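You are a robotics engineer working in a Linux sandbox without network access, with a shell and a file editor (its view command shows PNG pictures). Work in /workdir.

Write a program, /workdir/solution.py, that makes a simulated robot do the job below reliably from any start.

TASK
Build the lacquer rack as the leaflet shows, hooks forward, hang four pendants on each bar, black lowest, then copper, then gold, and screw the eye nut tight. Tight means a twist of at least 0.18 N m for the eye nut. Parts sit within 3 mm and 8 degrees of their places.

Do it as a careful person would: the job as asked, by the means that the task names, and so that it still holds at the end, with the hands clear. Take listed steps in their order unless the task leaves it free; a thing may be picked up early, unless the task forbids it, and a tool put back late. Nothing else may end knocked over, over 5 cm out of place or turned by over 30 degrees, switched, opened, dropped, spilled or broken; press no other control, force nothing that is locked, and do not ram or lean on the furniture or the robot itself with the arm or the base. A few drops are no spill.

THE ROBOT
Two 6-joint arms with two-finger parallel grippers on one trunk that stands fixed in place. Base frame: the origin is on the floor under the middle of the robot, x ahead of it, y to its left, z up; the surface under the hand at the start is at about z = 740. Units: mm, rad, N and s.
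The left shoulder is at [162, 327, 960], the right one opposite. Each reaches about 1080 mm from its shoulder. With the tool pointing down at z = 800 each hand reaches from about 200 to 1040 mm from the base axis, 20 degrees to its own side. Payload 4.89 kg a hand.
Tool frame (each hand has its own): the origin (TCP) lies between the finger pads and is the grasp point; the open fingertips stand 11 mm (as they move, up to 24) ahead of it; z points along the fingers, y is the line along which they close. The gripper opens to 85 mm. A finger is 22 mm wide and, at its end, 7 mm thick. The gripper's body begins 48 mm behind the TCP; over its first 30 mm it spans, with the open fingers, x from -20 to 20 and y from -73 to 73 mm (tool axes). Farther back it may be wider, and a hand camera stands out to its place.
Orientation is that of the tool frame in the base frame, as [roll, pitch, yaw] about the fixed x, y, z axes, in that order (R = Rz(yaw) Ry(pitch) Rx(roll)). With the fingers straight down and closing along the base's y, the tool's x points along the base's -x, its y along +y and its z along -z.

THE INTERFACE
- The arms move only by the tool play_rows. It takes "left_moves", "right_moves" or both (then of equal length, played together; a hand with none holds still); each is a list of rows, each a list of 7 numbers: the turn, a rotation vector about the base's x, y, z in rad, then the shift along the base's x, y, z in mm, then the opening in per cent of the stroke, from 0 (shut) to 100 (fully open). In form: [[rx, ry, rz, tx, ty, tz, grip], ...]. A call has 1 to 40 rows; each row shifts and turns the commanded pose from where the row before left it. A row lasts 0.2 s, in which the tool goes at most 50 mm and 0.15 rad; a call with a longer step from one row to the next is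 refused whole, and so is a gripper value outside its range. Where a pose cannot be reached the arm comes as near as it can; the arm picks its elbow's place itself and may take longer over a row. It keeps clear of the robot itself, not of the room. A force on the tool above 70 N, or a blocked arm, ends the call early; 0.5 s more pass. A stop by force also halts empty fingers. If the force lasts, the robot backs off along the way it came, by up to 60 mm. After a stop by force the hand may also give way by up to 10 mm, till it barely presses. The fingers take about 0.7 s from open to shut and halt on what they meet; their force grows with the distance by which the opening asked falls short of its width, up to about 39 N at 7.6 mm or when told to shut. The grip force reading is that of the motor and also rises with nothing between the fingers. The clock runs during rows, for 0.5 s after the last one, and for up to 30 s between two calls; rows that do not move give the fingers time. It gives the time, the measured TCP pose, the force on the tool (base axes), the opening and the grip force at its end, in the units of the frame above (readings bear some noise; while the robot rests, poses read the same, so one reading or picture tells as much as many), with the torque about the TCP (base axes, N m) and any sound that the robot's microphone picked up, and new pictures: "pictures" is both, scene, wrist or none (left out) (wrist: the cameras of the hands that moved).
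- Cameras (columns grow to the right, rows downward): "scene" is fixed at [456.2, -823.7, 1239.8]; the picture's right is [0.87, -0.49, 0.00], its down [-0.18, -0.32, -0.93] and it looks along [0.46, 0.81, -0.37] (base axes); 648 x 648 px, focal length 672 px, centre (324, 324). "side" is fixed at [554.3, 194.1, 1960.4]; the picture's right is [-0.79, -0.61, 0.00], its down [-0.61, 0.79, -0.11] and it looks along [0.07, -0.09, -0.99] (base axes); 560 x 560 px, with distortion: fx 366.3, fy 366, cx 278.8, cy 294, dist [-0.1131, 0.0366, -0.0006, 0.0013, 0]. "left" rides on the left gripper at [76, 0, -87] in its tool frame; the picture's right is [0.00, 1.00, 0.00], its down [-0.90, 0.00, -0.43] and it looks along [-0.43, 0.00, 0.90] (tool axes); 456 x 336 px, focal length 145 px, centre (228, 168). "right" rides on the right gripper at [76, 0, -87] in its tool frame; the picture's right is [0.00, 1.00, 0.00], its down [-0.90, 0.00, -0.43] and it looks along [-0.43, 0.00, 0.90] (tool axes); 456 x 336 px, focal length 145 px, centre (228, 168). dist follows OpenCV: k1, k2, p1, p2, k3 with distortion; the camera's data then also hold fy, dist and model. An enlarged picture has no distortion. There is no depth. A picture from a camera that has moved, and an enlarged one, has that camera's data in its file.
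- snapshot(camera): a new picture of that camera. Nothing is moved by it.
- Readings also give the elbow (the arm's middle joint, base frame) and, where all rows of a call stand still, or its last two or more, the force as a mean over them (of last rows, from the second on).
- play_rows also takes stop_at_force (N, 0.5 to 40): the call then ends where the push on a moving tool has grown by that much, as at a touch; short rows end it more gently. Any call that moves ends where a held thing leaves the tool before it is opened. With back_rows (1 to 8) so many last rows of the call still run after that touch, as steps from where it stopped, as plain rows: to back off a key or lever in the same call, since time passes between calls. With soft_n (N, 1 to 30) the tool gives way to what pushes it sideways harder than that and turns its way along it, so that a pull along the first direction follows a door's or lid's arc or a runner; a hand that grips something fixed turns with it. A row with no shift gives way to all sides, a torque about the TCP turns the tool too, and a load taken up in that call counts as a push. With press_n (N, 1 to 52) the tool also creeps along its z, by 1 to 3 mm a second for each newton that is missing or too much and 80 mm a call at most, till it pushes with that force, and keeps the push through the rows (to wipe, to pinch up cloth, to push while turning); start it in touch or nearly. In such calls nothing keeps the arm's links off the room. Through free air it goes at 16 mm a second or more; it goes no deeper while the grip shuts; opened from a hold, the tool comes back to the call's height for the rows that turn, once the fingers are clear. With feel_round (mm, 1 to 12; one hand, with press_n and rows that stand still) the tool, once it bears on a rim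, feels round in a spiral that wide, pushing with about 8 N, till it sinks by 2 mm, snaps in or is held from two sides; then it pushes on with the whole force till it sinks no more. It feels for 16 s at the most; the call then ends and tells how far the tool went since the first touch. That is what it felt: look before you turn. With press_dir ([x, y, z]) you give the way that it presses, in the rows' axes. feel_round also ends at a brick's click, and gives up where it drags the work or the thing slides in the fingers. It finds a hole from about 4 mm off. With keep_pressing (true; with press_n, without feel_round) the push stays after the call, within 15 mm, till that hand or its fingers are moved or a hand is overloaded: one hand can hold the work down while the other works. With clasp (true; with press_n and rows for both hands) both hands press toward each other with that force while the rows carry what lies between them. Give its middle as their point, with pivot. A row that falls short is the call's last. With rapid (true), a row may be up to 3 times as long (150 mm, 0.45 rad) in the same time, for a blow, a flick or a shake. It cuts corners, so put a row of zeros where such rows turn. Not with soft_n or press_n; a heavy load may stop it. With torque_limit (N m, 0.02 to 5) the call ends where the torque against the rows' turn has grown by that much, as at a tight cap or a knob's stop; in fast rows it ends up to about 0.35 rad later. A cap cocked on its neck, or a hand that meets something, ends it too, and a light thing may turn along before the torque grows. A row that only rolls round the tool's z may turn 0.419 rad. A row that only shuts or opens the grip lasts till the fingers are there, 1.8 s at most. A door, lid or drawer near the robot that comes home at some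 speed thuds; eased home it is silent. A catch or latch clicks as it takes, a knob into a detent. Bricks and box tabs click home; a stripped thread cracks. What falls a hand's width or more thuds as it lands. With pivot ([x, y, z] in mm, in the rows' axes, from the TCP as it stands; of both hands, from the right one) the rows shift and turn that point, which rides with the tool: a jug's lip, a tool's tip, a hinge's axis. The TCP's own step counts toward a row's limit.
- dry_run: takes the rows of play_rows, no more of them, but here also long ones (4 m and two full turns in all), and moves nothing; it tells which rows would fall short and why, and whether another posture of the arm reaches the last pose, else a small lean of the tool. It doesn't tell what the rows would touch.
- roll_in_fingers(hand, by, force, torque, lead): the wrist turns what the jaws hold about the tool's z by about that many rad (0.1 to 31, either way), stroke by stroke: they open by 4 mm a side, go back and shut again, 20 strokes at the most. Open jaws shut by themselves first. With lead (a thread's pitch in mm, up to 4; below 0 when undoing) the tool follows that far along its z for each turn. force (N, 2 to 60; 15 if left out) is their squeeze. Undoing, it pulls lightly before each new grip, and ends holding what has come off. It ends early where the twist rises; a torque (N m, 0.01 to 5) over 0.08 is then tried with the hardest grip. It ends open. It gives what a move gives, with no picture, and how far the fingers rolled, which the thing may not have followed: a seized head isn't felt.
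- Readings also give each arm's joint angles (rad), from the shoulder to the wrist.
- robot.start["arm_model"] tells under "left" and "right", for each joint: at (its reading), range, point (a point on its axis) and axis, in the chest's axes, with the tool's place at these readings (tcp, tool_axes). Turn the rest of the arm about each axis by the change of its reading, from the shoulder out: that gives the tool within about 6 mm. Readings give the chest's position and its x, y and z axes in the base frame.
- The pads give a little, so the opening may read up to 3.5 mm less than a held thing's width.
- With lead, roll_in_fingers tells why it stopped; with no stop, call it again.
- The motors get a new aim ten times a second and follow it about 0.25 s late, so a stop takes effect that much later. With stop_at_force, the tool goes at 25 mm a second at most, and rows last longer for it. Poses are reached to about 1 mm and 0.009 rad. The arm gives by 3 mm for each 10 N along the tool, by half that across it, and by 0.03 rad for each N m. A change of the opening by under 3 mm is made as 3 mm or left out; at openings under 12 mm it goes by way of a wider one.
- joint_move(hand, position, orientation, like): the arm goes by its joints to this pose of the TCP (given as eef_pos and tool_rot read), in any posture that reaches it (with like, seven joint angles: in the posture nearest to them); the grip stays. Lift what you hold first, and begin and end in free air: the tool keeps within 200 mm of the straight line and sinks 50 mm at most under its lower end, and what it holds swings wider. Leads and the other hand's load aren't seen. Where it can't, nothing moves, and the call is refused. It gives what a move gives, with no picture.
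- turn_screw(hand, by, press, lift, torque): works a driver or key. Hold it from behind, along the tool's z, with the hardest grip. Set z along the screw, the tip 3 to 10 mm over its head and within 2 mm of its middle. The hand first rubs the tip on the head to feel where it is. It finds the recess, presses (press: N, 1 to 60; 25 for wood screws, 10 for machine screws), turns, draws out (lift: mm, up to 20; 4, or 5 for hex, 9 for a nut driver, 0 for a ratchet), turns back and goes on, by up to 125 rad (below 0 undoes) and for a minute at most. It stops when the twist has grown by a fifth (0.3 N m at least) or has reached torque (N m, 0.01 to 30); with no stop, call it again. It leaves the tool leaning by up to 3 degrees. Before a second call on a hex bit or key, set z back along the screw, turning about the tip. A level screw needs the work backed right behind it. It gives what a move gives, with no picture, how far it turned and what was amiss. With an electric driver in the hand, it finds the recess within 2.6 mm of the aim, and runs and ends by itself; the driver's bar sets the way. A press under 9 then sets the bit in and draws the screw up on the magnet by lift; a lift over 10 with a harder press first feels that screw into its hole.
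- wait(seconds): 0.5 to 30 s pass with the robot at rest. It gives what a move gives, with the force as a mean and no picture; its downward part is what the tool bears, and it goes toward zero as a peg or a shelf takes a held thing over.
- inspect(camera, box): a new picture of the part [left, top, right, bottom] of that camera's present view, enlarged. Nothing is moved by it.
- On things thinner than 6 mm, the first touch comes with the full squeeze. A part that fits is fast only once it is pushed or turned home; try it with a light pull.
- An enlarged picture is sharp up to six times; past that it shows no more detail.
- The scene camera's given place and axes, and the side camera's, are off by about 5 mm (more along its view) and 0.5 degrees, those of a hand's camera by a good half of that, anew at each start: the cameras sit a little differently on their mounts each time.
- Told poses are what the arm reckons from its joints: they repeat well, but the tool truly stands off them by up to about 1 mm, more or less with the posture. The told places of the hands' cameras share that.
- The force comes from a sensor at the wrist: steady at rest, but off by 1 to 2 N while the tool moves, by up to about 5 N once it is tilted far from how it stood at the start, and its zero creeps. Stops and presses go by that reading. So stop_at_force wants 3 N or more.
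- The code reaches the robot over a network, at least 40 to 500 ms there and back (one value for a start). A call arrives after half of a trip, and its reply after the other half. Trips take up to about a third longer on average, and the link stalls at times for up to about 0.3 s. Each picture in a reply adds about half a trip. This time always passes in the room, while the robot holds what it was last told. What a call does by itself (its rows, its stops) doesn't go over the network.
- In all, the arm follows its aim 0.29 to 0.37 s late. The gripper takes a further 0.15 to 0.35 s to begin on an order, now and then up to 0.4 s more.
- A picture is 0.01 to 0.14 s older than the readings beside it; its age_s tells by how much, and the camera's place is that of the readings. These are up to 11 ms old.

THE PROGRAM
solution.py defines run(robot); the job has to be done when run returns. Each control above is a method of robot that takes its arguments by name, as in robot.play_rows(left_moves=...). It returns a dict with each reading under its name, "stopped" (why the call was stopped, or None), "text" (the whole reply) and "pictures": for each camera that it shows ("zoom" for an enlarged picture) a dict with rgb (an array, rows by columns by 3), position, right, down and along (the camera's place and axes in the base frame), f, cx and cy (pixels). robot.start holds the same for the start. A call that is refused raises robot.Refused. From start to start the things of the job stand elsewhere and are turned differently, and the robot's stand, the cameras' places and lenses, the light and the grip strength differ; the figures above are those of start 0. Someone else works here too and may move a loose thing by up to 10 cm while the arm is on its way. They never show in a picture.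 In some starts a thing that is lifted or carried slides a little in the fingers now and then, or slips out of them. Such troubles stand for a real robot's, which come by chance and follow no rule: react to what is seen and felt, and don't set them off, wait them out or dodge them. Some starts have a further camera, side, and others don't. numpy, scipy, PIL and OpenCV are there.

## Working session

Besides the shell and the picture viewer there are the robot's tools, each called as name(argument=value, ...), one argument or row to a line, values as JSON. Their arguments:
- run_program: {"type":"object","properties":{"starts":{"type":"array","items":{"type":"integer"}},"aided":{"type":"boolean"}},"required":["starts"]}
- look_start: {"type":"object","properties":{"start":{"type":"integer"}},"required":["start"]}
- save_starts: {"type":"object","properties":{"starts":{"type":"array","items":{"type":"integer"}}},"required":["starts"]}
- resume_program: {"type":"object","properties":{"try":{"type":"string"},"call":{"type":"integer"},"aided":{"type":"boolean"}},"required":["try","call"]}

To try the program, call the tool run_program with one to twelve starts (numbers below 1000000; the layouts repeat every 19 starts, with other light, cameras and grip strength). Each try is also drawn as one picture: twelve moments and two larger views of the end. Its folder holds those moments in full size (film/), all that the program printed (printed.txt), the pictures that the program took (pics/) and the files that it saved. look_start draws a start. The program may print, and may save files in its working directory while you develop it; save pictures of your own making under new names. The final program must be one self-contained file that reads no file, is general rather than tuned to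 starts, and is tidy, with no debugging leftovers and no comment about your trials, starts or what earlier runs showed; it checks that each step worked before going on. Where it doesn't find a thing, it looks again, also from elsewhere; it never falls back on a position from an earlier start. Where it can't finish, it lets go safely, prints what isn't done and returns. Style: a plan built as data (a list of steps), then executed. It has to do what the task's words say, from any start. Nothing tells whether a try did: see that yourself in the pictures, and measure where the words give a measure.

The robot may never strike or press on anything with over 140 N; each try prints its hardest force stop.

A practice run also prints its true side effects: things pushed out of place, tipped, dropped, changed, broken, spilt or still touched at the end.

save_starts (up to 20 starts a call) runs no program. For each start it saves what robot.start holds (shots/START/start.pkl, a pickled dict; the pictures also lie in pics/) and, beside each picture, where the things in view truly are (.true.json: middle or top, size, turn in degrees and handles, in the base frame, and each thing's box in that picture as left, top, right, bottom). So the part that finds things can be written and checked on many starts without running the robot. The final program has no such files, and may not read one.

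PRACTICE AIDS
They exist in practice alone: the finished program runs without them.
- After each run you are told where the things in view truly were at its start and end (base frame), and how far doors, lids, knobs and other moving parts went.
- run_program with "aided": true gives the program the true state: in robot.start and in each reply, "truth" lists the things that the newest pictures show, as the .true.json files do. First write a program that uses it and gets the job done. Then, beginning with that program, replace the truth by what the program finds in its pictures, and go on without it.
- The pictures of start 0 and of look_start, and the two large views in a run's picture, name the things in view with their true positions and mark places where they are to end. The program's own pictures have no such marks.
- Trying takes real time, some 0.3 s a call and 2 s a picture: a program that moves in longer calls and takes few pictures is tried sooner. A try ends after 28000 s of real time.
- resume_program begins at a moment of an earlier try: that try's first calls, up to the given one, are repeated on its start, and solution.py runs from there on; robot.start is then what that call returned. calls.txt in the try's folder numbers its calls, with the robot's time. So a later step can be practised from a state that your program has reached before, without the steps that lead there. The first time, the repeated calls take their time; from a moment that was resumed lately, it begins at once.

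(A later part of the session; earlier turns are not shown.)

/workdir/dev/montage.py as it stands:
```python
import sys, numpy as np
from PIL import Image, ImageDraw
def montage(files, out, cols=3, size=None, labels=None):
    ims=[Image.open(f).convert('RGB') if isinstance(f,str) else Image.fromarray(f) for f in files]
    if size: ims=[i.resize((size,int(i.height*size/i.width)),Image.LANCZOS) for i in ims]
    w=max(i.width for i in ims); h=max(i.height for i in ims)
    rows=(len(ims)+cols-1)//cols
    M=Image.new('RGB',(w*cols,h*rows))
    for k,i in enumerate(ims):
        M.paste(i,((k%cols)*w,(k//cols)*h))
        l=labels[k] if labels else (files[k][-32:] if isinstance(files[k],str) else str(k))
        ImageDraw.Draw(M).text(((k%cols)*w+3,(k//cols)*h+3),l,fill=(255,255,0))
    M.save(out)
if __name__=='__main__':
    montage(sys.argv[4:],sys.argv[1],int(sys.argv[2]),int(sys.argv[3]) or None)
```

run_program(
  starts=[9],
  aided=true,
)

```text
start 9: the program ran to its end; ended at 4 s after 12 calls; force stops 0; side effects: none; picture: runs/002_start9/film.png
truly, at the start (base frame, mm): rack foot middle [724.0, -50.0, 859.0], turned 161.0 degrees; spacer sleeve middle [843.0, 206.0, 767.0], turned 28.0 degrees; hook bar middle [508.0, -57.0, 748.0], turned -104.0 degrees; black fan pendant middle [655.0, 135.0, 770.0], turned -90.0 degrees; black fan pendant middle [691.0, -275.0, 770.0], turned -90.0 degrees; black fan pendant middle [763.0, 135.0, 770.0], turned -90.0 degrees; black fan pendant middle [799.0, -275.0, 770.0], turned -90.0 degrees; spacer sleeve middle [624.0, 209.0, 767.0], turned 173.0 degrees; hook bar middle [861.0, -70.0, 748.0], turned -90.0 degrees; copper fan pendant middle [655.0, -275.0, 770.0], turned -90.0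 degrees; copper fan pendant middle [727.0, 135.0, 770.0], turned -90.0 degrees; copper fan pendant middle [763.0, -275.0, 770.0], turned -90.0 degrees; copper fan pendant middle [835.0, 135.0, 770.0], turned -90.0 degrees; spacer sleeve middle [952.0, -326.0, 767.0], turned 153.0 degrees; hook bar middle [924.0, -70.0, 748.0], turned -90.0 degrees; gold fan pendant middle [691.0, 135.0, 770.0], turned -90.0 degrees
truly, at the end (base frame, mm): rack foot middle [724.0, -50.0, 859.0], turned 161.0 degrees; spacer sleeve middle [843.0, 206.0, 767.0], turned 28.0 degrees; hook bar middle [508.0, -57.0, 748.0], turned -104.0 degrees; black fan pendant middle [655.0, 135.0, 770.0], turned -90.0 degrees; black fan pendant middle [691.0, -275.0, 770.0], turned -90.0 degrees; black fan pendant middle [763.0, 135.0, 770.0], turned -90.0 degrees; black fan pendant middle [799.0, -275.0, 770.0], turned -90.0 degrees; spacer sleeve middle [624.0, 209.0, 767.0], turned 173.0 degrees; hook bar middle [861.0, -70.0, 748.0], turned -90.0 degrees; copper fan pendant middle [655.0, -275.0, 770.0], turned -90.0 degrees; copper fan pendant middle [727.0, 135.0, 770.0], turned -90.0 degrees; copper fan pendant middle [763.0, -275.0, 770.0], turned -90.0 degrees; copper fan pendant middle [835.0, 135.0, 770.0], turned -90.0 degrees; spacer sleeve middle [952.0, -326.0, 767.0], turned 153.0 degrees; hook bar middle [924.0, -70.0, 748.0], turned -90.0 degrees; gold fan pendant middle [691.0, 135.0, 770.0], turned -90.0 degrees
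'cy': -712.8, 'age_s': 0.104, 'rgb': (648, 648, 3)} None
10.80 times; it has an f, cx and cy of its own
dict_keys(['stopped', 'text', '10.80 times; it has an f, cx and cy of its own', 'truth', 'pictures'])
{'name': 'rack foot', 'centre': [724.0, -50.0, 859.0], 'size': [160.0, 110.0, 238.0], 'yaw': 161.0, 'tilt': 0, 'foot_top_z': [740.0, 978.0]}
{'name': 'spacer sleeve', 'centre': [843.0, 206.0, 767.0], 'size': [26.0, 26.0, 54.0], 'yaw': 28.0, 'tilt': 0, 'foot_top_z': [740.0, 794.0]}
{'name': 'hook bar', 'centre': [508.0, -57.0, 748.0], 'size': [245.0, 45.0, 16.0], 'yaw': -104.0, 'tilt': 0, 'foot_top_z': [740.0, 756.0]}
{'name': 'black fan pendant', 'centre': [655.0, 135.0, 770.0], 'size': [50.0, 3.0, 49.0], 'yaw': -90.0, 'tilt': 0, 'foot_top_z': [746.0, 795.0]}
{'name': 'black fan pendant', 'centre': [691.0, -275.0, 770.0], 'size': [50.0, 3.0, 49.0], 'yaw': -90.0, 'tilt': 0, 'foot_top_z': [746.0, 795.0]}
{'name': 'black fan pendant', 'centre': [763.0, 135.0, 770.0], 'size': [50.0, 3.0, 49.0], 'yaw': -90.0, 'tilt': 0, 'foot_top_z': [746.0, 795.0]}
{'name': 'black fan pendant', 'centre': [799.0, -275.0, 770.0], 'size': [50.0, 3.0, 49.0], 'yaw': -90.0, 'tilt': 0, 'foot_top_z': [746.0, 795.0]}
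{'name': 'spacer sleeve', 'centre': [624.0, 209.0, 767.0], 'size': [26.0, 26.0, 54.0], 'yaw': 173.0, 'tilt': 0, 'foot_top_z': [740.0, 794.0]}
{'name': 'hook bar', 'centre': [861.0, -70.0, 748.0], 'size': [245.0, 45.0, 16.0], 'yaw': -90.0, 'tilt': 0, 'foot_top_z': [740.0, 756.0]}
{'name': 'copper fan pendant', 'centre': [655.0, -275.0, 770.0], 'size': [50.0, 3.0, 49.0], 'yaw': -90.0, 'tilt': 0, 'foot_top_z': [746.0, 795.0]}
{'name': 'copper fan pendant', 'centre': [727.0, 135.0, 770.0], 'size': [50.0, 3.0, 49.0], 'yaw': -90.0, 'tilt': 0, 'foot_top_z': [746.0, 795.0]}
{'name': 'copper fan pendant', 'centre': [763.0, -275.0, 770.0], 'size': [50.0, 3.0, 49.0], 'yaw': -90.0, 'tilt': 0, 'foot_top_z': [746.0, 795.0]}
{'name': 'copper fan pendant', 'centre': [835.0, 135.0, 770.0], 'size': [50.0, 3.0, 49.0], 'yaw': -90.0, 'tilt': 0, 'foot_top_z': [746.0, 795.0]}
{'name': 'spacer sleeve', 'centre': [952.0, -326.0, 767.0], 'size': [26.0, 26.0, 54.0], 'yaw': 153.0, 'tilt': 0, 'foot_top_z': [740.0, 794.0]}
{'name': 'hook bar', 'centre': [924.0, -70.0, 748.0], 'size': [245.0, 45.0, 16.0], 'yaw': -90.0, 'tilt': 0, 'foot_top_z': [740.0, 756.0]}
{'name': 'gold fan pendant', 'centre': [691.0, 135.0, 770.0], 'size': [50.0, 3.0, 49.0], 'yaw': -90.0, 'tilt': 0, 'foot_top_z': [746.0, 795.0]}
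```

```bash
cd /workdir; ls -R runs/002_start9; cat runs/002_start9/calls.txt; head -20 runs/002_start9/printed.txt; f=(runs/002_start9/pics/*zoom*.png); python3 dev/montage.py dev/v/m1.png 3 0 ${f[@]:0:6}; python3 dev/montage.py dev/v/m2.png 3 0 ${f[@]:6:6}
```

```text
runs/002_start9:
calls.txt
film
film.png
pics
printed.txt
solution.py

runs/002_start9/film:
00_0s.png
01_0s.png
02_0s.png
03_0s.png
04_0s.png
05_0s.png
06_4s.png
07_4s.png
08_4s.png
09_4s.png
10_4s.png
11_4s.png

runs/002_start9/pics:
000_left.json
000_left.png
000_right.json
000_right.png
000_scene.json
000_scene.png
000_side.json
000_side.png
001_zoom.json
001_zoom.png
002_zoom.json
002_zoom.png
003_zoom.json
003_zoom.png
004_zoom.json
004_zoom.png
005_zoom.json
005_zoom.png
006_zoom.json
006_zoom.png
007_zoom.json
007_zoom.png
008_zoom.json
008_zoom.png
009_zoom.json
009_zoom.png
010_zoom.json
010_zoom.png
011_zoom.json
011_zoom.png
012_zoom.json
012_zoom.png
1 0.1 s inspect
2 0.4 s inspect
3 0.7 s inspect
4 1.0 s inspect
5 1.3 s inspect
6 1.6 s inspect
7 1.9 s inspect
8 2.1 s inspect
9 2.4 s inspect
10 2.7 s inspect
11 3.0 s inspect
12 3.3 s inspect
[{'name': 'rack foot', 'centre': [724.0, -50.0, 859.0], 'size': [160.0, 110.0, 238.0], 'yaw': 161.0, 'tilt': 0, 'foot_top_z': [740.0, 978.0]}, {'name': 'spacer sleeve', 'centre': [843.0, 206.0, 767.0], 'size': [26.0, 26.0, 54.0], 'yaw': 28.0, 'tilt': 0, 'foot_top_z': [740.0, 794.0]}, {'name': 'hook bar', 'centre': [508.0, -57.0, 748.0], 'size': [245.0, 45.0, 16.0], 'yaw': -104.0, 'tilt': 0, 'foot_top_z': [740.0, 756.0]}, {'name': 'black fan pendant', 'centre': [655.0, 135.0, 770.0], 'size': [50.0, 3.0, 49.0], 'yaw': -90.0, 'tilt': 0, 'foot_top_z': [746.0, 795.0]}, {'name': 'black fan pendant', 'centre': [691.0, -275.0, 770.0], 'size': [50.0, 3.0, 49.0],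 'yaw': -90.0, 'tilt': 0, 'foot_top_z': [746.0, 795.0]}, {'name': 'black fan pendant', 'centre': [763.0, 135.0, 770.0], 'size': [50.0, 3.0, 49.0], 'yaw': -90.0, 'tilt': 0, 'foot_top_z': [746.0, 795.0]}, {'name': 'black fan pendant', 'centre': [799.0, -275.0, 770.0], 'size': [50.0, 3.0, 49.0], 'yaw': -90.0, 'tilt': 0, 'foot_top_z': [746.0, 795.0]}, {'name': 'spacer sleeve', 'centre': [624.0, 209.0, 767.0], 'size': [26.0, 26.0, 54.0], 'yaw': 173.0, 'tilt': 0, 'foot_top_z': [740.0, 794.0]}, {'name': 'hook bar', 'centre': [861.0, -70.0, 748.0], 'size': [245.0, 45.0, 16.0], 'yaw': -90.0, 'tilt': 0, 'foot_top_z': [740.0, 756.0]}, {'name': 'copper fan pendant', 'centre': [655.0, -275.0, 770.0], 'size': [50.0, 3.0, 49.0], 'yaw': -90.0, 'tilt': 0, 'foot_top_z': [746.0, 795.0]}, {'name': 'copper fan pendant', 'centre': [727.0, 135.0, 770.0], 'size': [50.0, 3.0, 49.0], 'yaw': -90.0, 'tilt': 0, 'foot_top_z': [746.0, 795.0]}, {'name': 'copper fan pendant', 'centre': [763.0, -275.0, 770.0], 'size': [50.0, 3.0, 49.0], 'yaw': -90.0, 'tilt': 0, 'foot_top_z': [746.0, 795.0]}, {'name': 'copper fan pendant', 'centre': [835.0, 135.0, 770.0], 'size': [50.0, 3.0, 49.0], 'yaw': -90.0, 'tilt': 0, 'foot_top_z': [746.0, 795.0]}, {'name': 'spacer sleeve', 'centre': [952.0, -326.0, 767.0], 'size': [26.0, 26.0, 54.0], 'yaw': 153.0, 'tilt': 0, 'foot_top_z': [740.0, 794.0]}, {'name': 'hook bar', 'centre': [924.0, -70.0, 748.0], 'size': [245.0, 45.0, 16.0], 'yaw': -90.0, 'tilt': 0, 'foot_top_z': [740.0, 756.0]}, {'name': 'gold fan pendant', 'centre': [691.0, 135.0, 770.0], 'size': [50.0, 3.0, 49.0], 'yaw': -90.0, 'tilt': 0, 'foot_top_z': [746.0, 795.0]}]
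{'position': array([ 217. , -731.3, 1142.1]), 'right': array([ 0.7676, -0.6409,  0.    ]), 'down': array([-0.1956, -0.2342, -0.9523]), 'along': array([ 0.6104,  0.731 , -0.3051]), 'f': 1500.4, 'cx': -13.4, 'cy': 321.8, 'age_s': 0.063, 'rgb': (648, 648, 3)} None
{'position': array([ 217. , -731.3, 1142.1]), 'right': array([ 0.7676, -0.6409,  0.    ]), 'down': array([-0.1956, -0.2342, -0.9523]), 'along': array([ 0.6104,  0.731 , -0.3051]), 'f': 3955.5, 'cx': -94.3, 'cy': 789.4, 'age_s': 0.085, 'rgb': (648, 648, 3)} None
{'position': array([ 217. , -731.3, 1142.1]), 'right': array([ 0.7676, -0.6409,  0.    ]), 'down': array([-0.1956, -0.2342, -0.9523]), 'along': array([ 0.6104,  0.731 , -0.3051]), 'f': 3955.5, 'cx': -565.5, 'cy': 759.9, 'age_s': 0.087, 'rgb': (648, 648, 3)} None
{'position': array([ 217. , -731.3, 1142.1]), 'right': array([ 0.7676, -0.6409,  0.    ]), 'down': array([-0.1956, -0.2342, -0.9523]), 'along': array([ 0.6104,  0.731 , -0.3051]), 'f': 3955.5, 'cx': -1066.3, 'cy': 701.0, 'age_s': 0.052, 'rgb': (648, 648, 3)} None
{'position': array([ 217. , -731.3, 1142.1]), 'right': array([ 0.7676, -0.6409,  0.    ]), 'down': array([-0.1956, -0.2342, -0.9523]), 'along': array([ 0.6104,  0.731 , -0.3051]), 'f': 3955.5, 'cx': -5.9, 'cy': 347.6, 'age_s': 0.054, 'rgb': (648, 648, 3)} None
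{'position': array([ 217. , -731.3, 1142.1]), 'right': array([ 0.7676, -0.6409,  0.    ]), 'down': array([-0.1956, -0.2342, -0.9523]), 'along': array([ 0.6104,  0.731 , -0.3051]), 'f': 3955.5, 'cx': -565.5, 'cy': 200.3, 'age_s': 0.106, 'rgb': (648, 648, 3)} None
{'position': array([ 217. , -731.3, 1142.1]), 'right': array([ 0.7676, -0.6409,  0.    ]), 'down': array([-0.1956, -0.2342, -0.9523]), 'along': array([ 0.6104,  0.731 , -0.3051]), 'f': 3625.9, 'cx': -572.4, 'cy': 21.6, 'age_s': 0.051, 'rgb': (648, 648, 3)} None
{'position': array([ 217. , -731.3, 1142.1]), 'right': array([ 0.7676, -0.6409,  0.    ]), 'down': array([-0.1956, -0.2342, -0.9523]), 'along': array([ 0.6104,  0.731 , -0.3051]), 'f': 1977.8, 'cx': 380.0, 'cy': 276.9, 'age_s': 0.073, 'rgb': (648, 648, 3)} None
{'position': array([ 217. , -731.3, 1142.1]), 'right': array([ 0.7676, -0.6409,  0.    ]), 'down': array([-0.1956, -0.2342, -0.9523]), 'along': array([ 0.6104,  0.731 , -0.3051]), 'f': 8702.2, 'cx': 699.8, 'cy': 1153.4, 'age_s': 0.095, 'rgb': (648, 648, 3)} None
{'position': array([ 217. , -731.3, 1142.1]), 'right': array([ 0.7676, -0.6409,  0.    ]), 'down': array([-0.1956, -0.2342, -0.9523]), 'along': array([ 0.6104,  0.731 , -0.3051]), 'f': 3625.9, 'cx': 1155.6, 'cy': -410.4, 'age_s': 0.117, 'rgb': (648, 648, 3)} None
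{'position': array([ 217. , -731.3, 1142.1]), 'right': array([ 0.7676, -0.6409,  0.    ]), 'down': array([-0.1956, -0.2342, -0.9523]), 'along': array([ 0.6104,  0.731 , -0.3051]), 'f': 2290.0, 'cx': -3.4, 'cy': -139.8, 'age_s': 0.072, 'rgb': (648, 648, 3)} None
{'position': array([ 217. , -731.3, 1142.1]), 'right': array([ 0.7676, -0.6409,  0.    ]), 'down': array([-0.1956, -0.2342, -0.9523]), 'along': array([ 0.6104,  0.731 , -0.3051]), 'f': 7251.8, 'cx': -1468.8, 'cy': -712.8, 'age_s': 0.104, 'rgb': (648, 648, 3)} None
10.80 times; it has an f, cx and cy of its own
dict_keys(['stopped', 'text', '10.80 times; it has an f, cx and cy of its own', 'truth', 'pictures'])
{'name': 'rack foot', 'centre': [724.0, -50.0, 859.0], 'size': [160.0, 110.0, 238.0], 'yaw': 161.0, 'tilt': 0, 'foot_top_z': [740.0, 978.0]}
{'name': 'spacer sleeve', 'centre': [843.0, 206.0, 767.0], 'size': [26.0, 26.0, 54.0], 'yaw': 28.0, 'tilt': 0, 'foot_top_z': [740.0, 794.0]}
{'name': 'hook bar', 'centre': [508.0, -57.0, 748.0], 'size': [245.0, 45.0, 16.0], 'yaw': -104.0, 'tilt': 0, 'foot_top_z': [740.0, 756.0]}
{'name': 'black fan pendant', 'centre': [655.0, 135.0, 770.0], 'size': [50.0, 3.0, 49.0], 'yaw': -90.0, 'tilt': 0, 'foot_top_z': [746.0, 795.0]}
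{'name': 'black fan pendant', 'centre': [691.0, -275.0, 770.0], 'size': [50.0, 3.0, 49.0], 'yaw': -90.0, 'tilt': 0, 'foot_top_z': [746.0, 795.0]}
```

View /workdir/dev/v/m1.png

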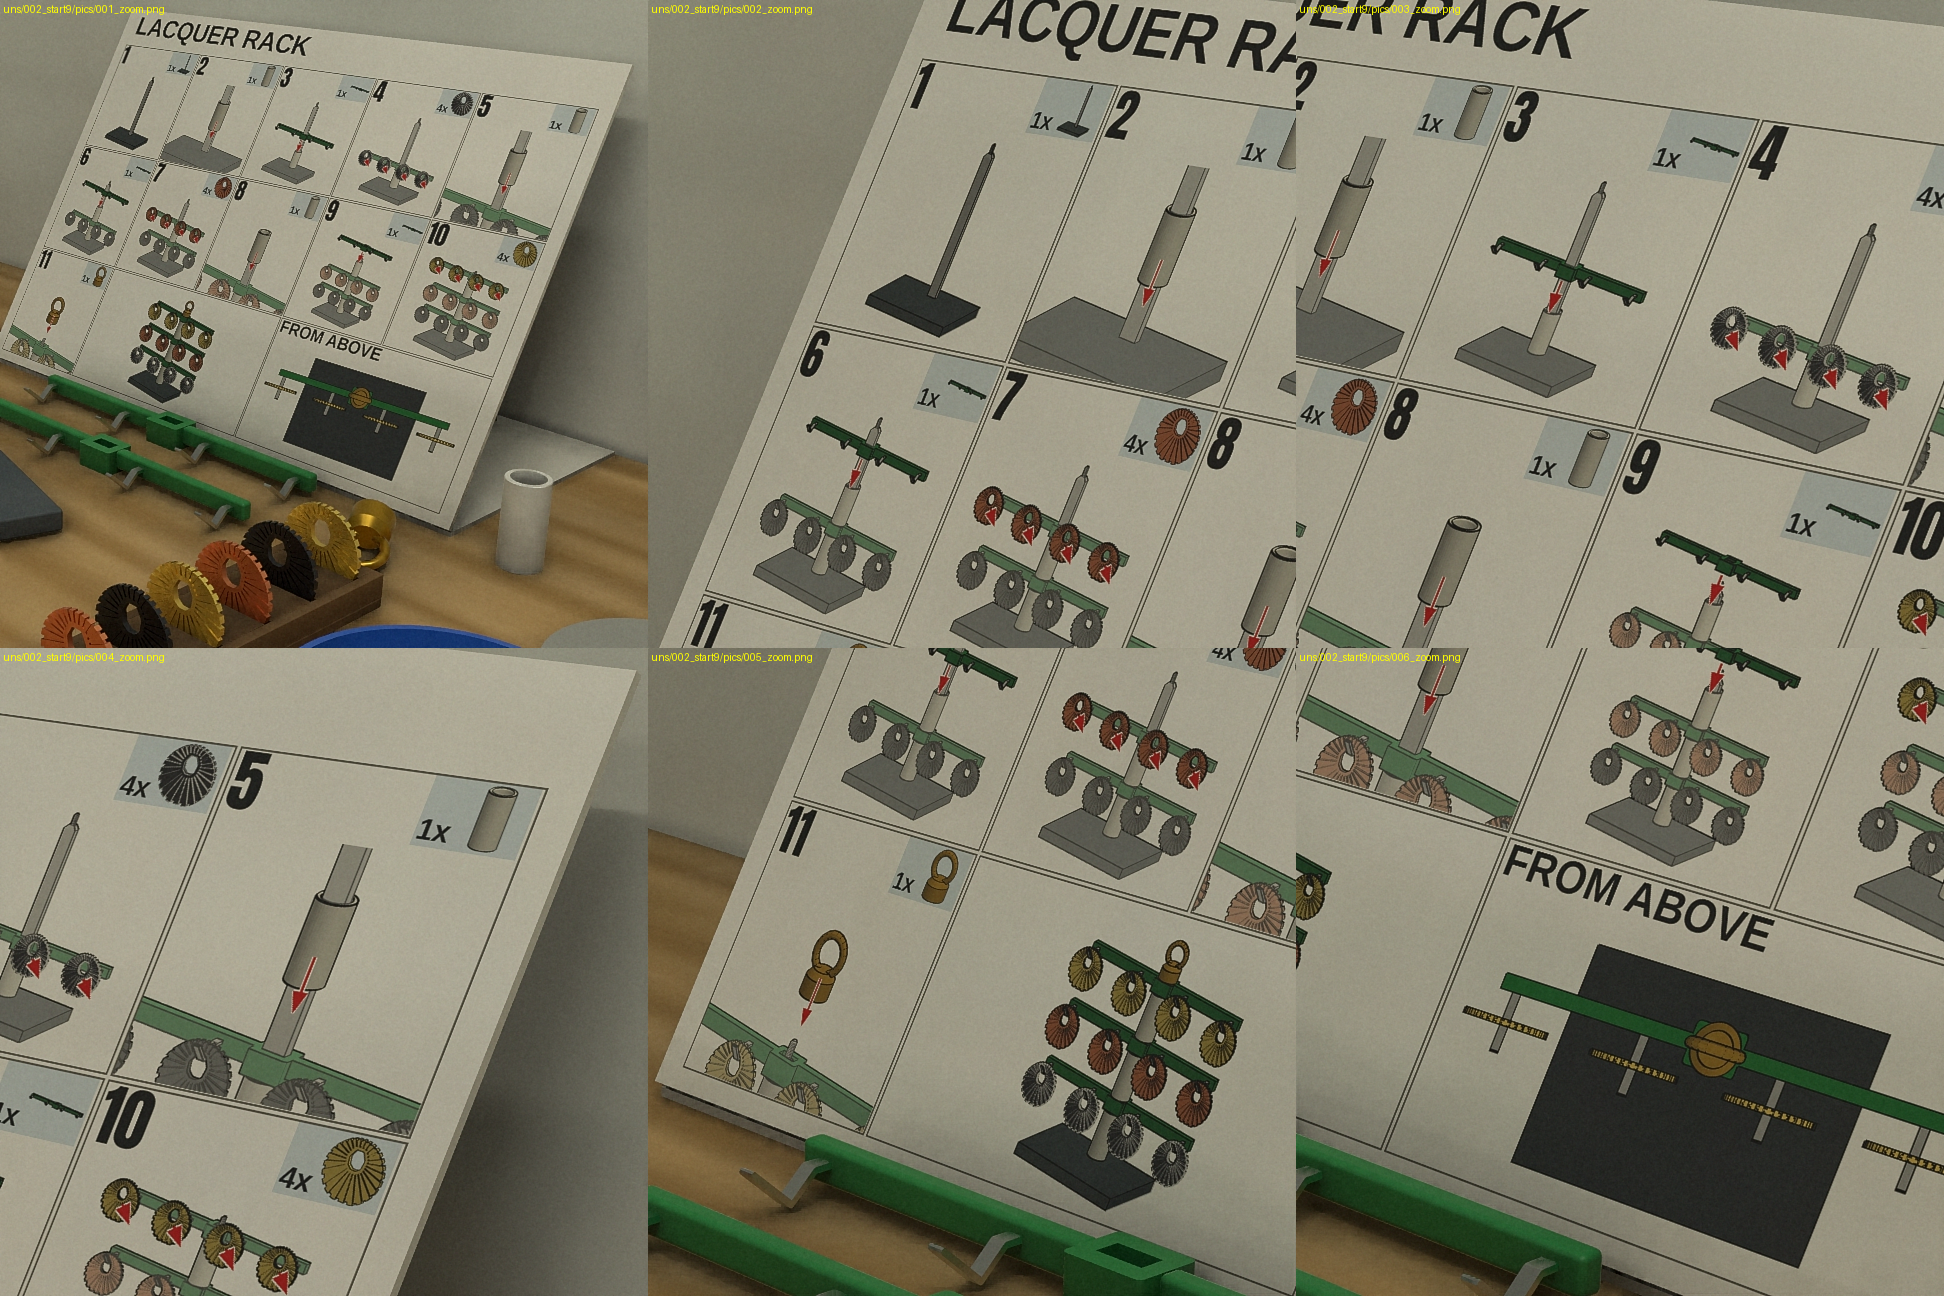

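View /workdir/dev/v/m2.png

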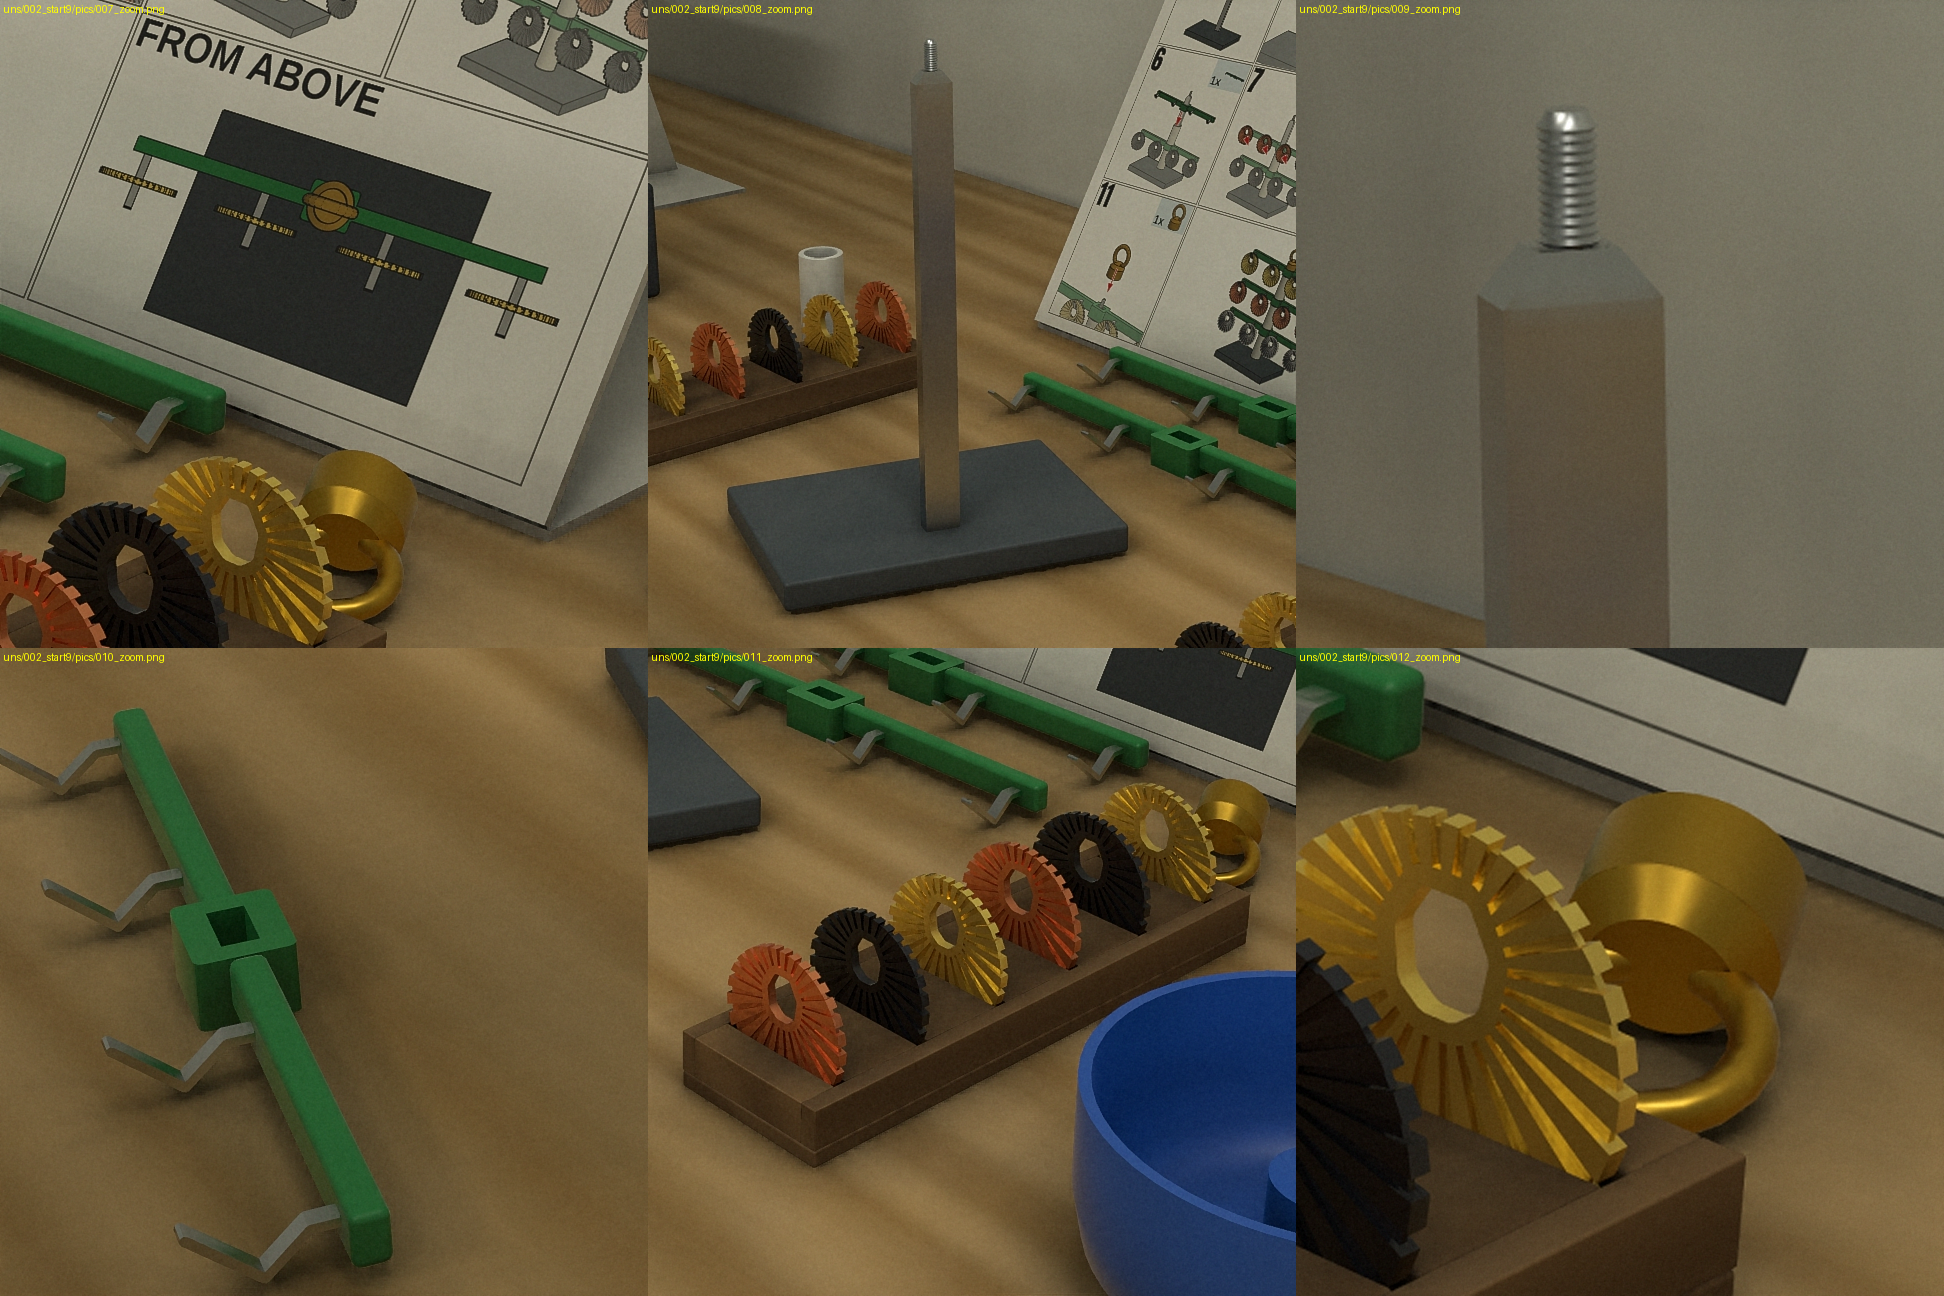

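look_start(
  start=3,
)

```text
time: 0.0
left_eef_pos: [553.2, 92.7, 1046.6]
left_tool_rot: [-3.14, 0.0, -3.142]
left_contact_force: [0.0, 0.0, 0.0]
left_ft_torque: [0.0, 0.0, 0.0]
left_finger_gap: 85.1
left_gripper_force: 0.0
left_joint angles: [0.358, 0.222, 0.0, 1.569, 1.792, 1.571, 0.356]
left_elbow: [145.1, 381.0, 1374.9]
right_eef_pos: [642.8, -390.2, 996.3]
right_tool_rot: [-3.142, 0.0, -3.142]
right_contact_force: [0.0, 0.0, 0.0]
right_ft_torque: [0.0, 0.0, 0.0]
right_finger_gap: 85.1
right_gripper_force: 0.1
right_joint angles: [-0.18, 0.237, 0.0, 1.684, 1.923, 1.571, -0.182]
right_elbow: [160.0, -430.8, 1372.9]
chest position: [-0.0, -0.0, 959.9]
chest axes: [[1.0, 0.0, 0.0], [0.0, 1.0, 0.0], [0.0, 0.0, 1.0]]
pictures: runs/003_start3/pics/000_scene.png, runs/003_start3/pics/000_right.png, runs/003_start3/pics/000_left.png, runs/003_start3/pics/000_side.png
```

View /workdir/runs/002_start9/film.png

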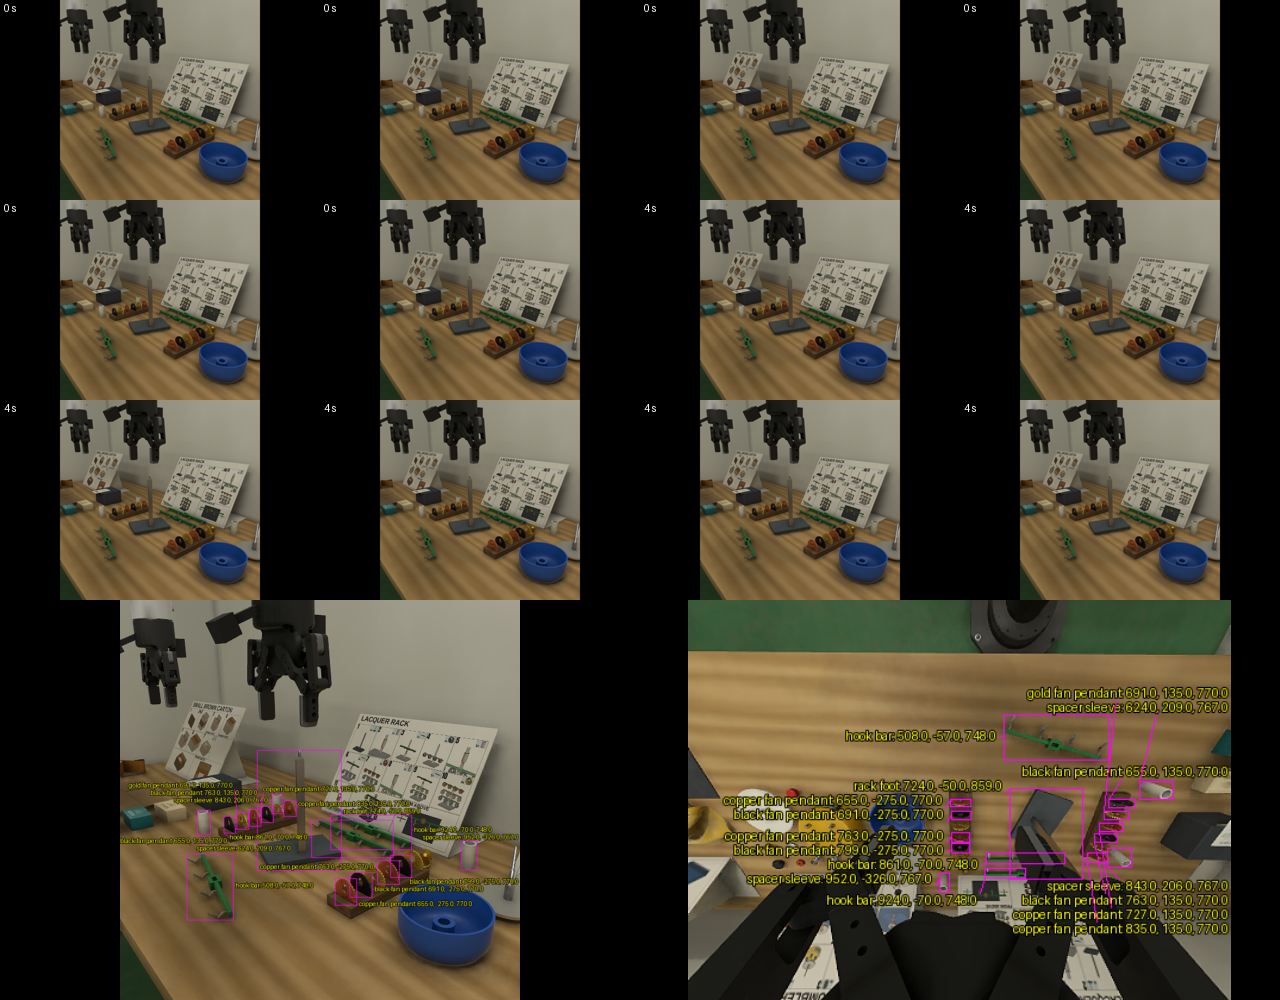

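```bash
cd /workdir; python3 dev/montage.py dev/v/m1.png 2 0 runs/003_start3/pics/000_scene.png runs/003_start3/pics/000_side.png; python3 - <<'E'
import pickle,numpy as np,cv2
# top-down rectified views from the side camera
outs=[]
for s in range(19):
    st=pickle.load(open(f'shots/{s}/start.pkl','rb'))
    p=st['pictures']['side']
    X,Y=np.meshgrid(np.arange(1150,300,-2.5),np.arange(600,-600,-2.5),indexing='ij')
    P=np.stack([X,Y,np.full_like(X,745)],-1)-p['position']
    R=np.array([p['right'],p['down'],p['along']])
    c=P.reshape(-1,3)@R.T
    if 'dist' in p and p.get('model')=='radial':
        K=np.array([[p['f'],0,p['cx']],[0,p.get('fy',p['f']),p['cy']],[0,0,1]])
        uv=cv2.projectPoints(c,np.zeros(3),np.zeros(3),K,np.array(p['dist'],float))[0].reshape(X.shape+(2,))
    else:
        uv=(c[:,:2]/c[:,2:]*p['f']+[p['cx'],p['cy']]).reshape(X.shape+(2,))
    print(s,p['position'],p['f'],p.get('model'),p['rgb'].shape, {k for k in st['pictures']['scene']}-{'rgb','position','right','down','along','f','cx','cy','age_s'})
    outs.append(cv2.remap(p['rgb'],uv[...,0].astype('f4'),uv[...,1].astype('f4'),cv2.INTER_CUBIC))
import sys; sys.path.insert(0,'dev')
from montage import montage
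montage(outs,'dev/v/m2.png',4)
E
```

```text
0 [ 554.3  194.1 1960.4] 366.3 radial (560, 560, 3) set()
1 [ 537.6  -99.7 1788.8] 669.0 radial (560, 560, 3) set()
2 [ 455.9 -300.1 1773.3] 569.7 radial (560, 560, 3) set()
3 [ 616.5 -165.8 1767.6] 577.8 radial (560, 560, 3) set()
4 [ 580.7  -80.2 1781.9] 574.3 radial (560, 560, 3) set()
5 [ 538.6  -19.4 1752.3] 536.8 radial (560, 560, 3) set()
6 [ 586.2  136.5 1803.7] 576.9 radial (560, 560, 3) set()
7 [ 456.3 -130.  1712.5] 503.3 radial (560, 560, 3) set()
8 [ 452.6 -240.7 1731.6] 542.6 radial (560, 560, 3) set()
9 [ 541.4  -15.6 1769.6] 568.0 radial (560, 560, 3) set()
10 [ 578.6 -397.5 1689.4] 549.7 radial (560, 560, 3) set()
11 [ 595.  -259.7 1754.4] 563.7 radial (560, 560, 3) set()
12 [ 665.9  -66.6 1800. ] 568.0 radial (560, 560, 3) set()
13 [ 608.  -355.5 1709.7] 538.8 radial (560, 560, 3) set()
14 [ 595.6  -82.  1787.5] 535.2 radial (560, 560, 3) set()
15 [ 489. -202. 1769.] 574.6 radial (560, 560, 3) set()
16 [ 333.8 -115.7 1698.4] 515.7 radial (560, 560, 3) set()
17 [ 587.4   -6.3 1737.8] 532.1 radial (560, 560, 3) set()
18 [ 518.2  -72.6 1731.5] 471.6 radial (560, 560, 3) set()
```

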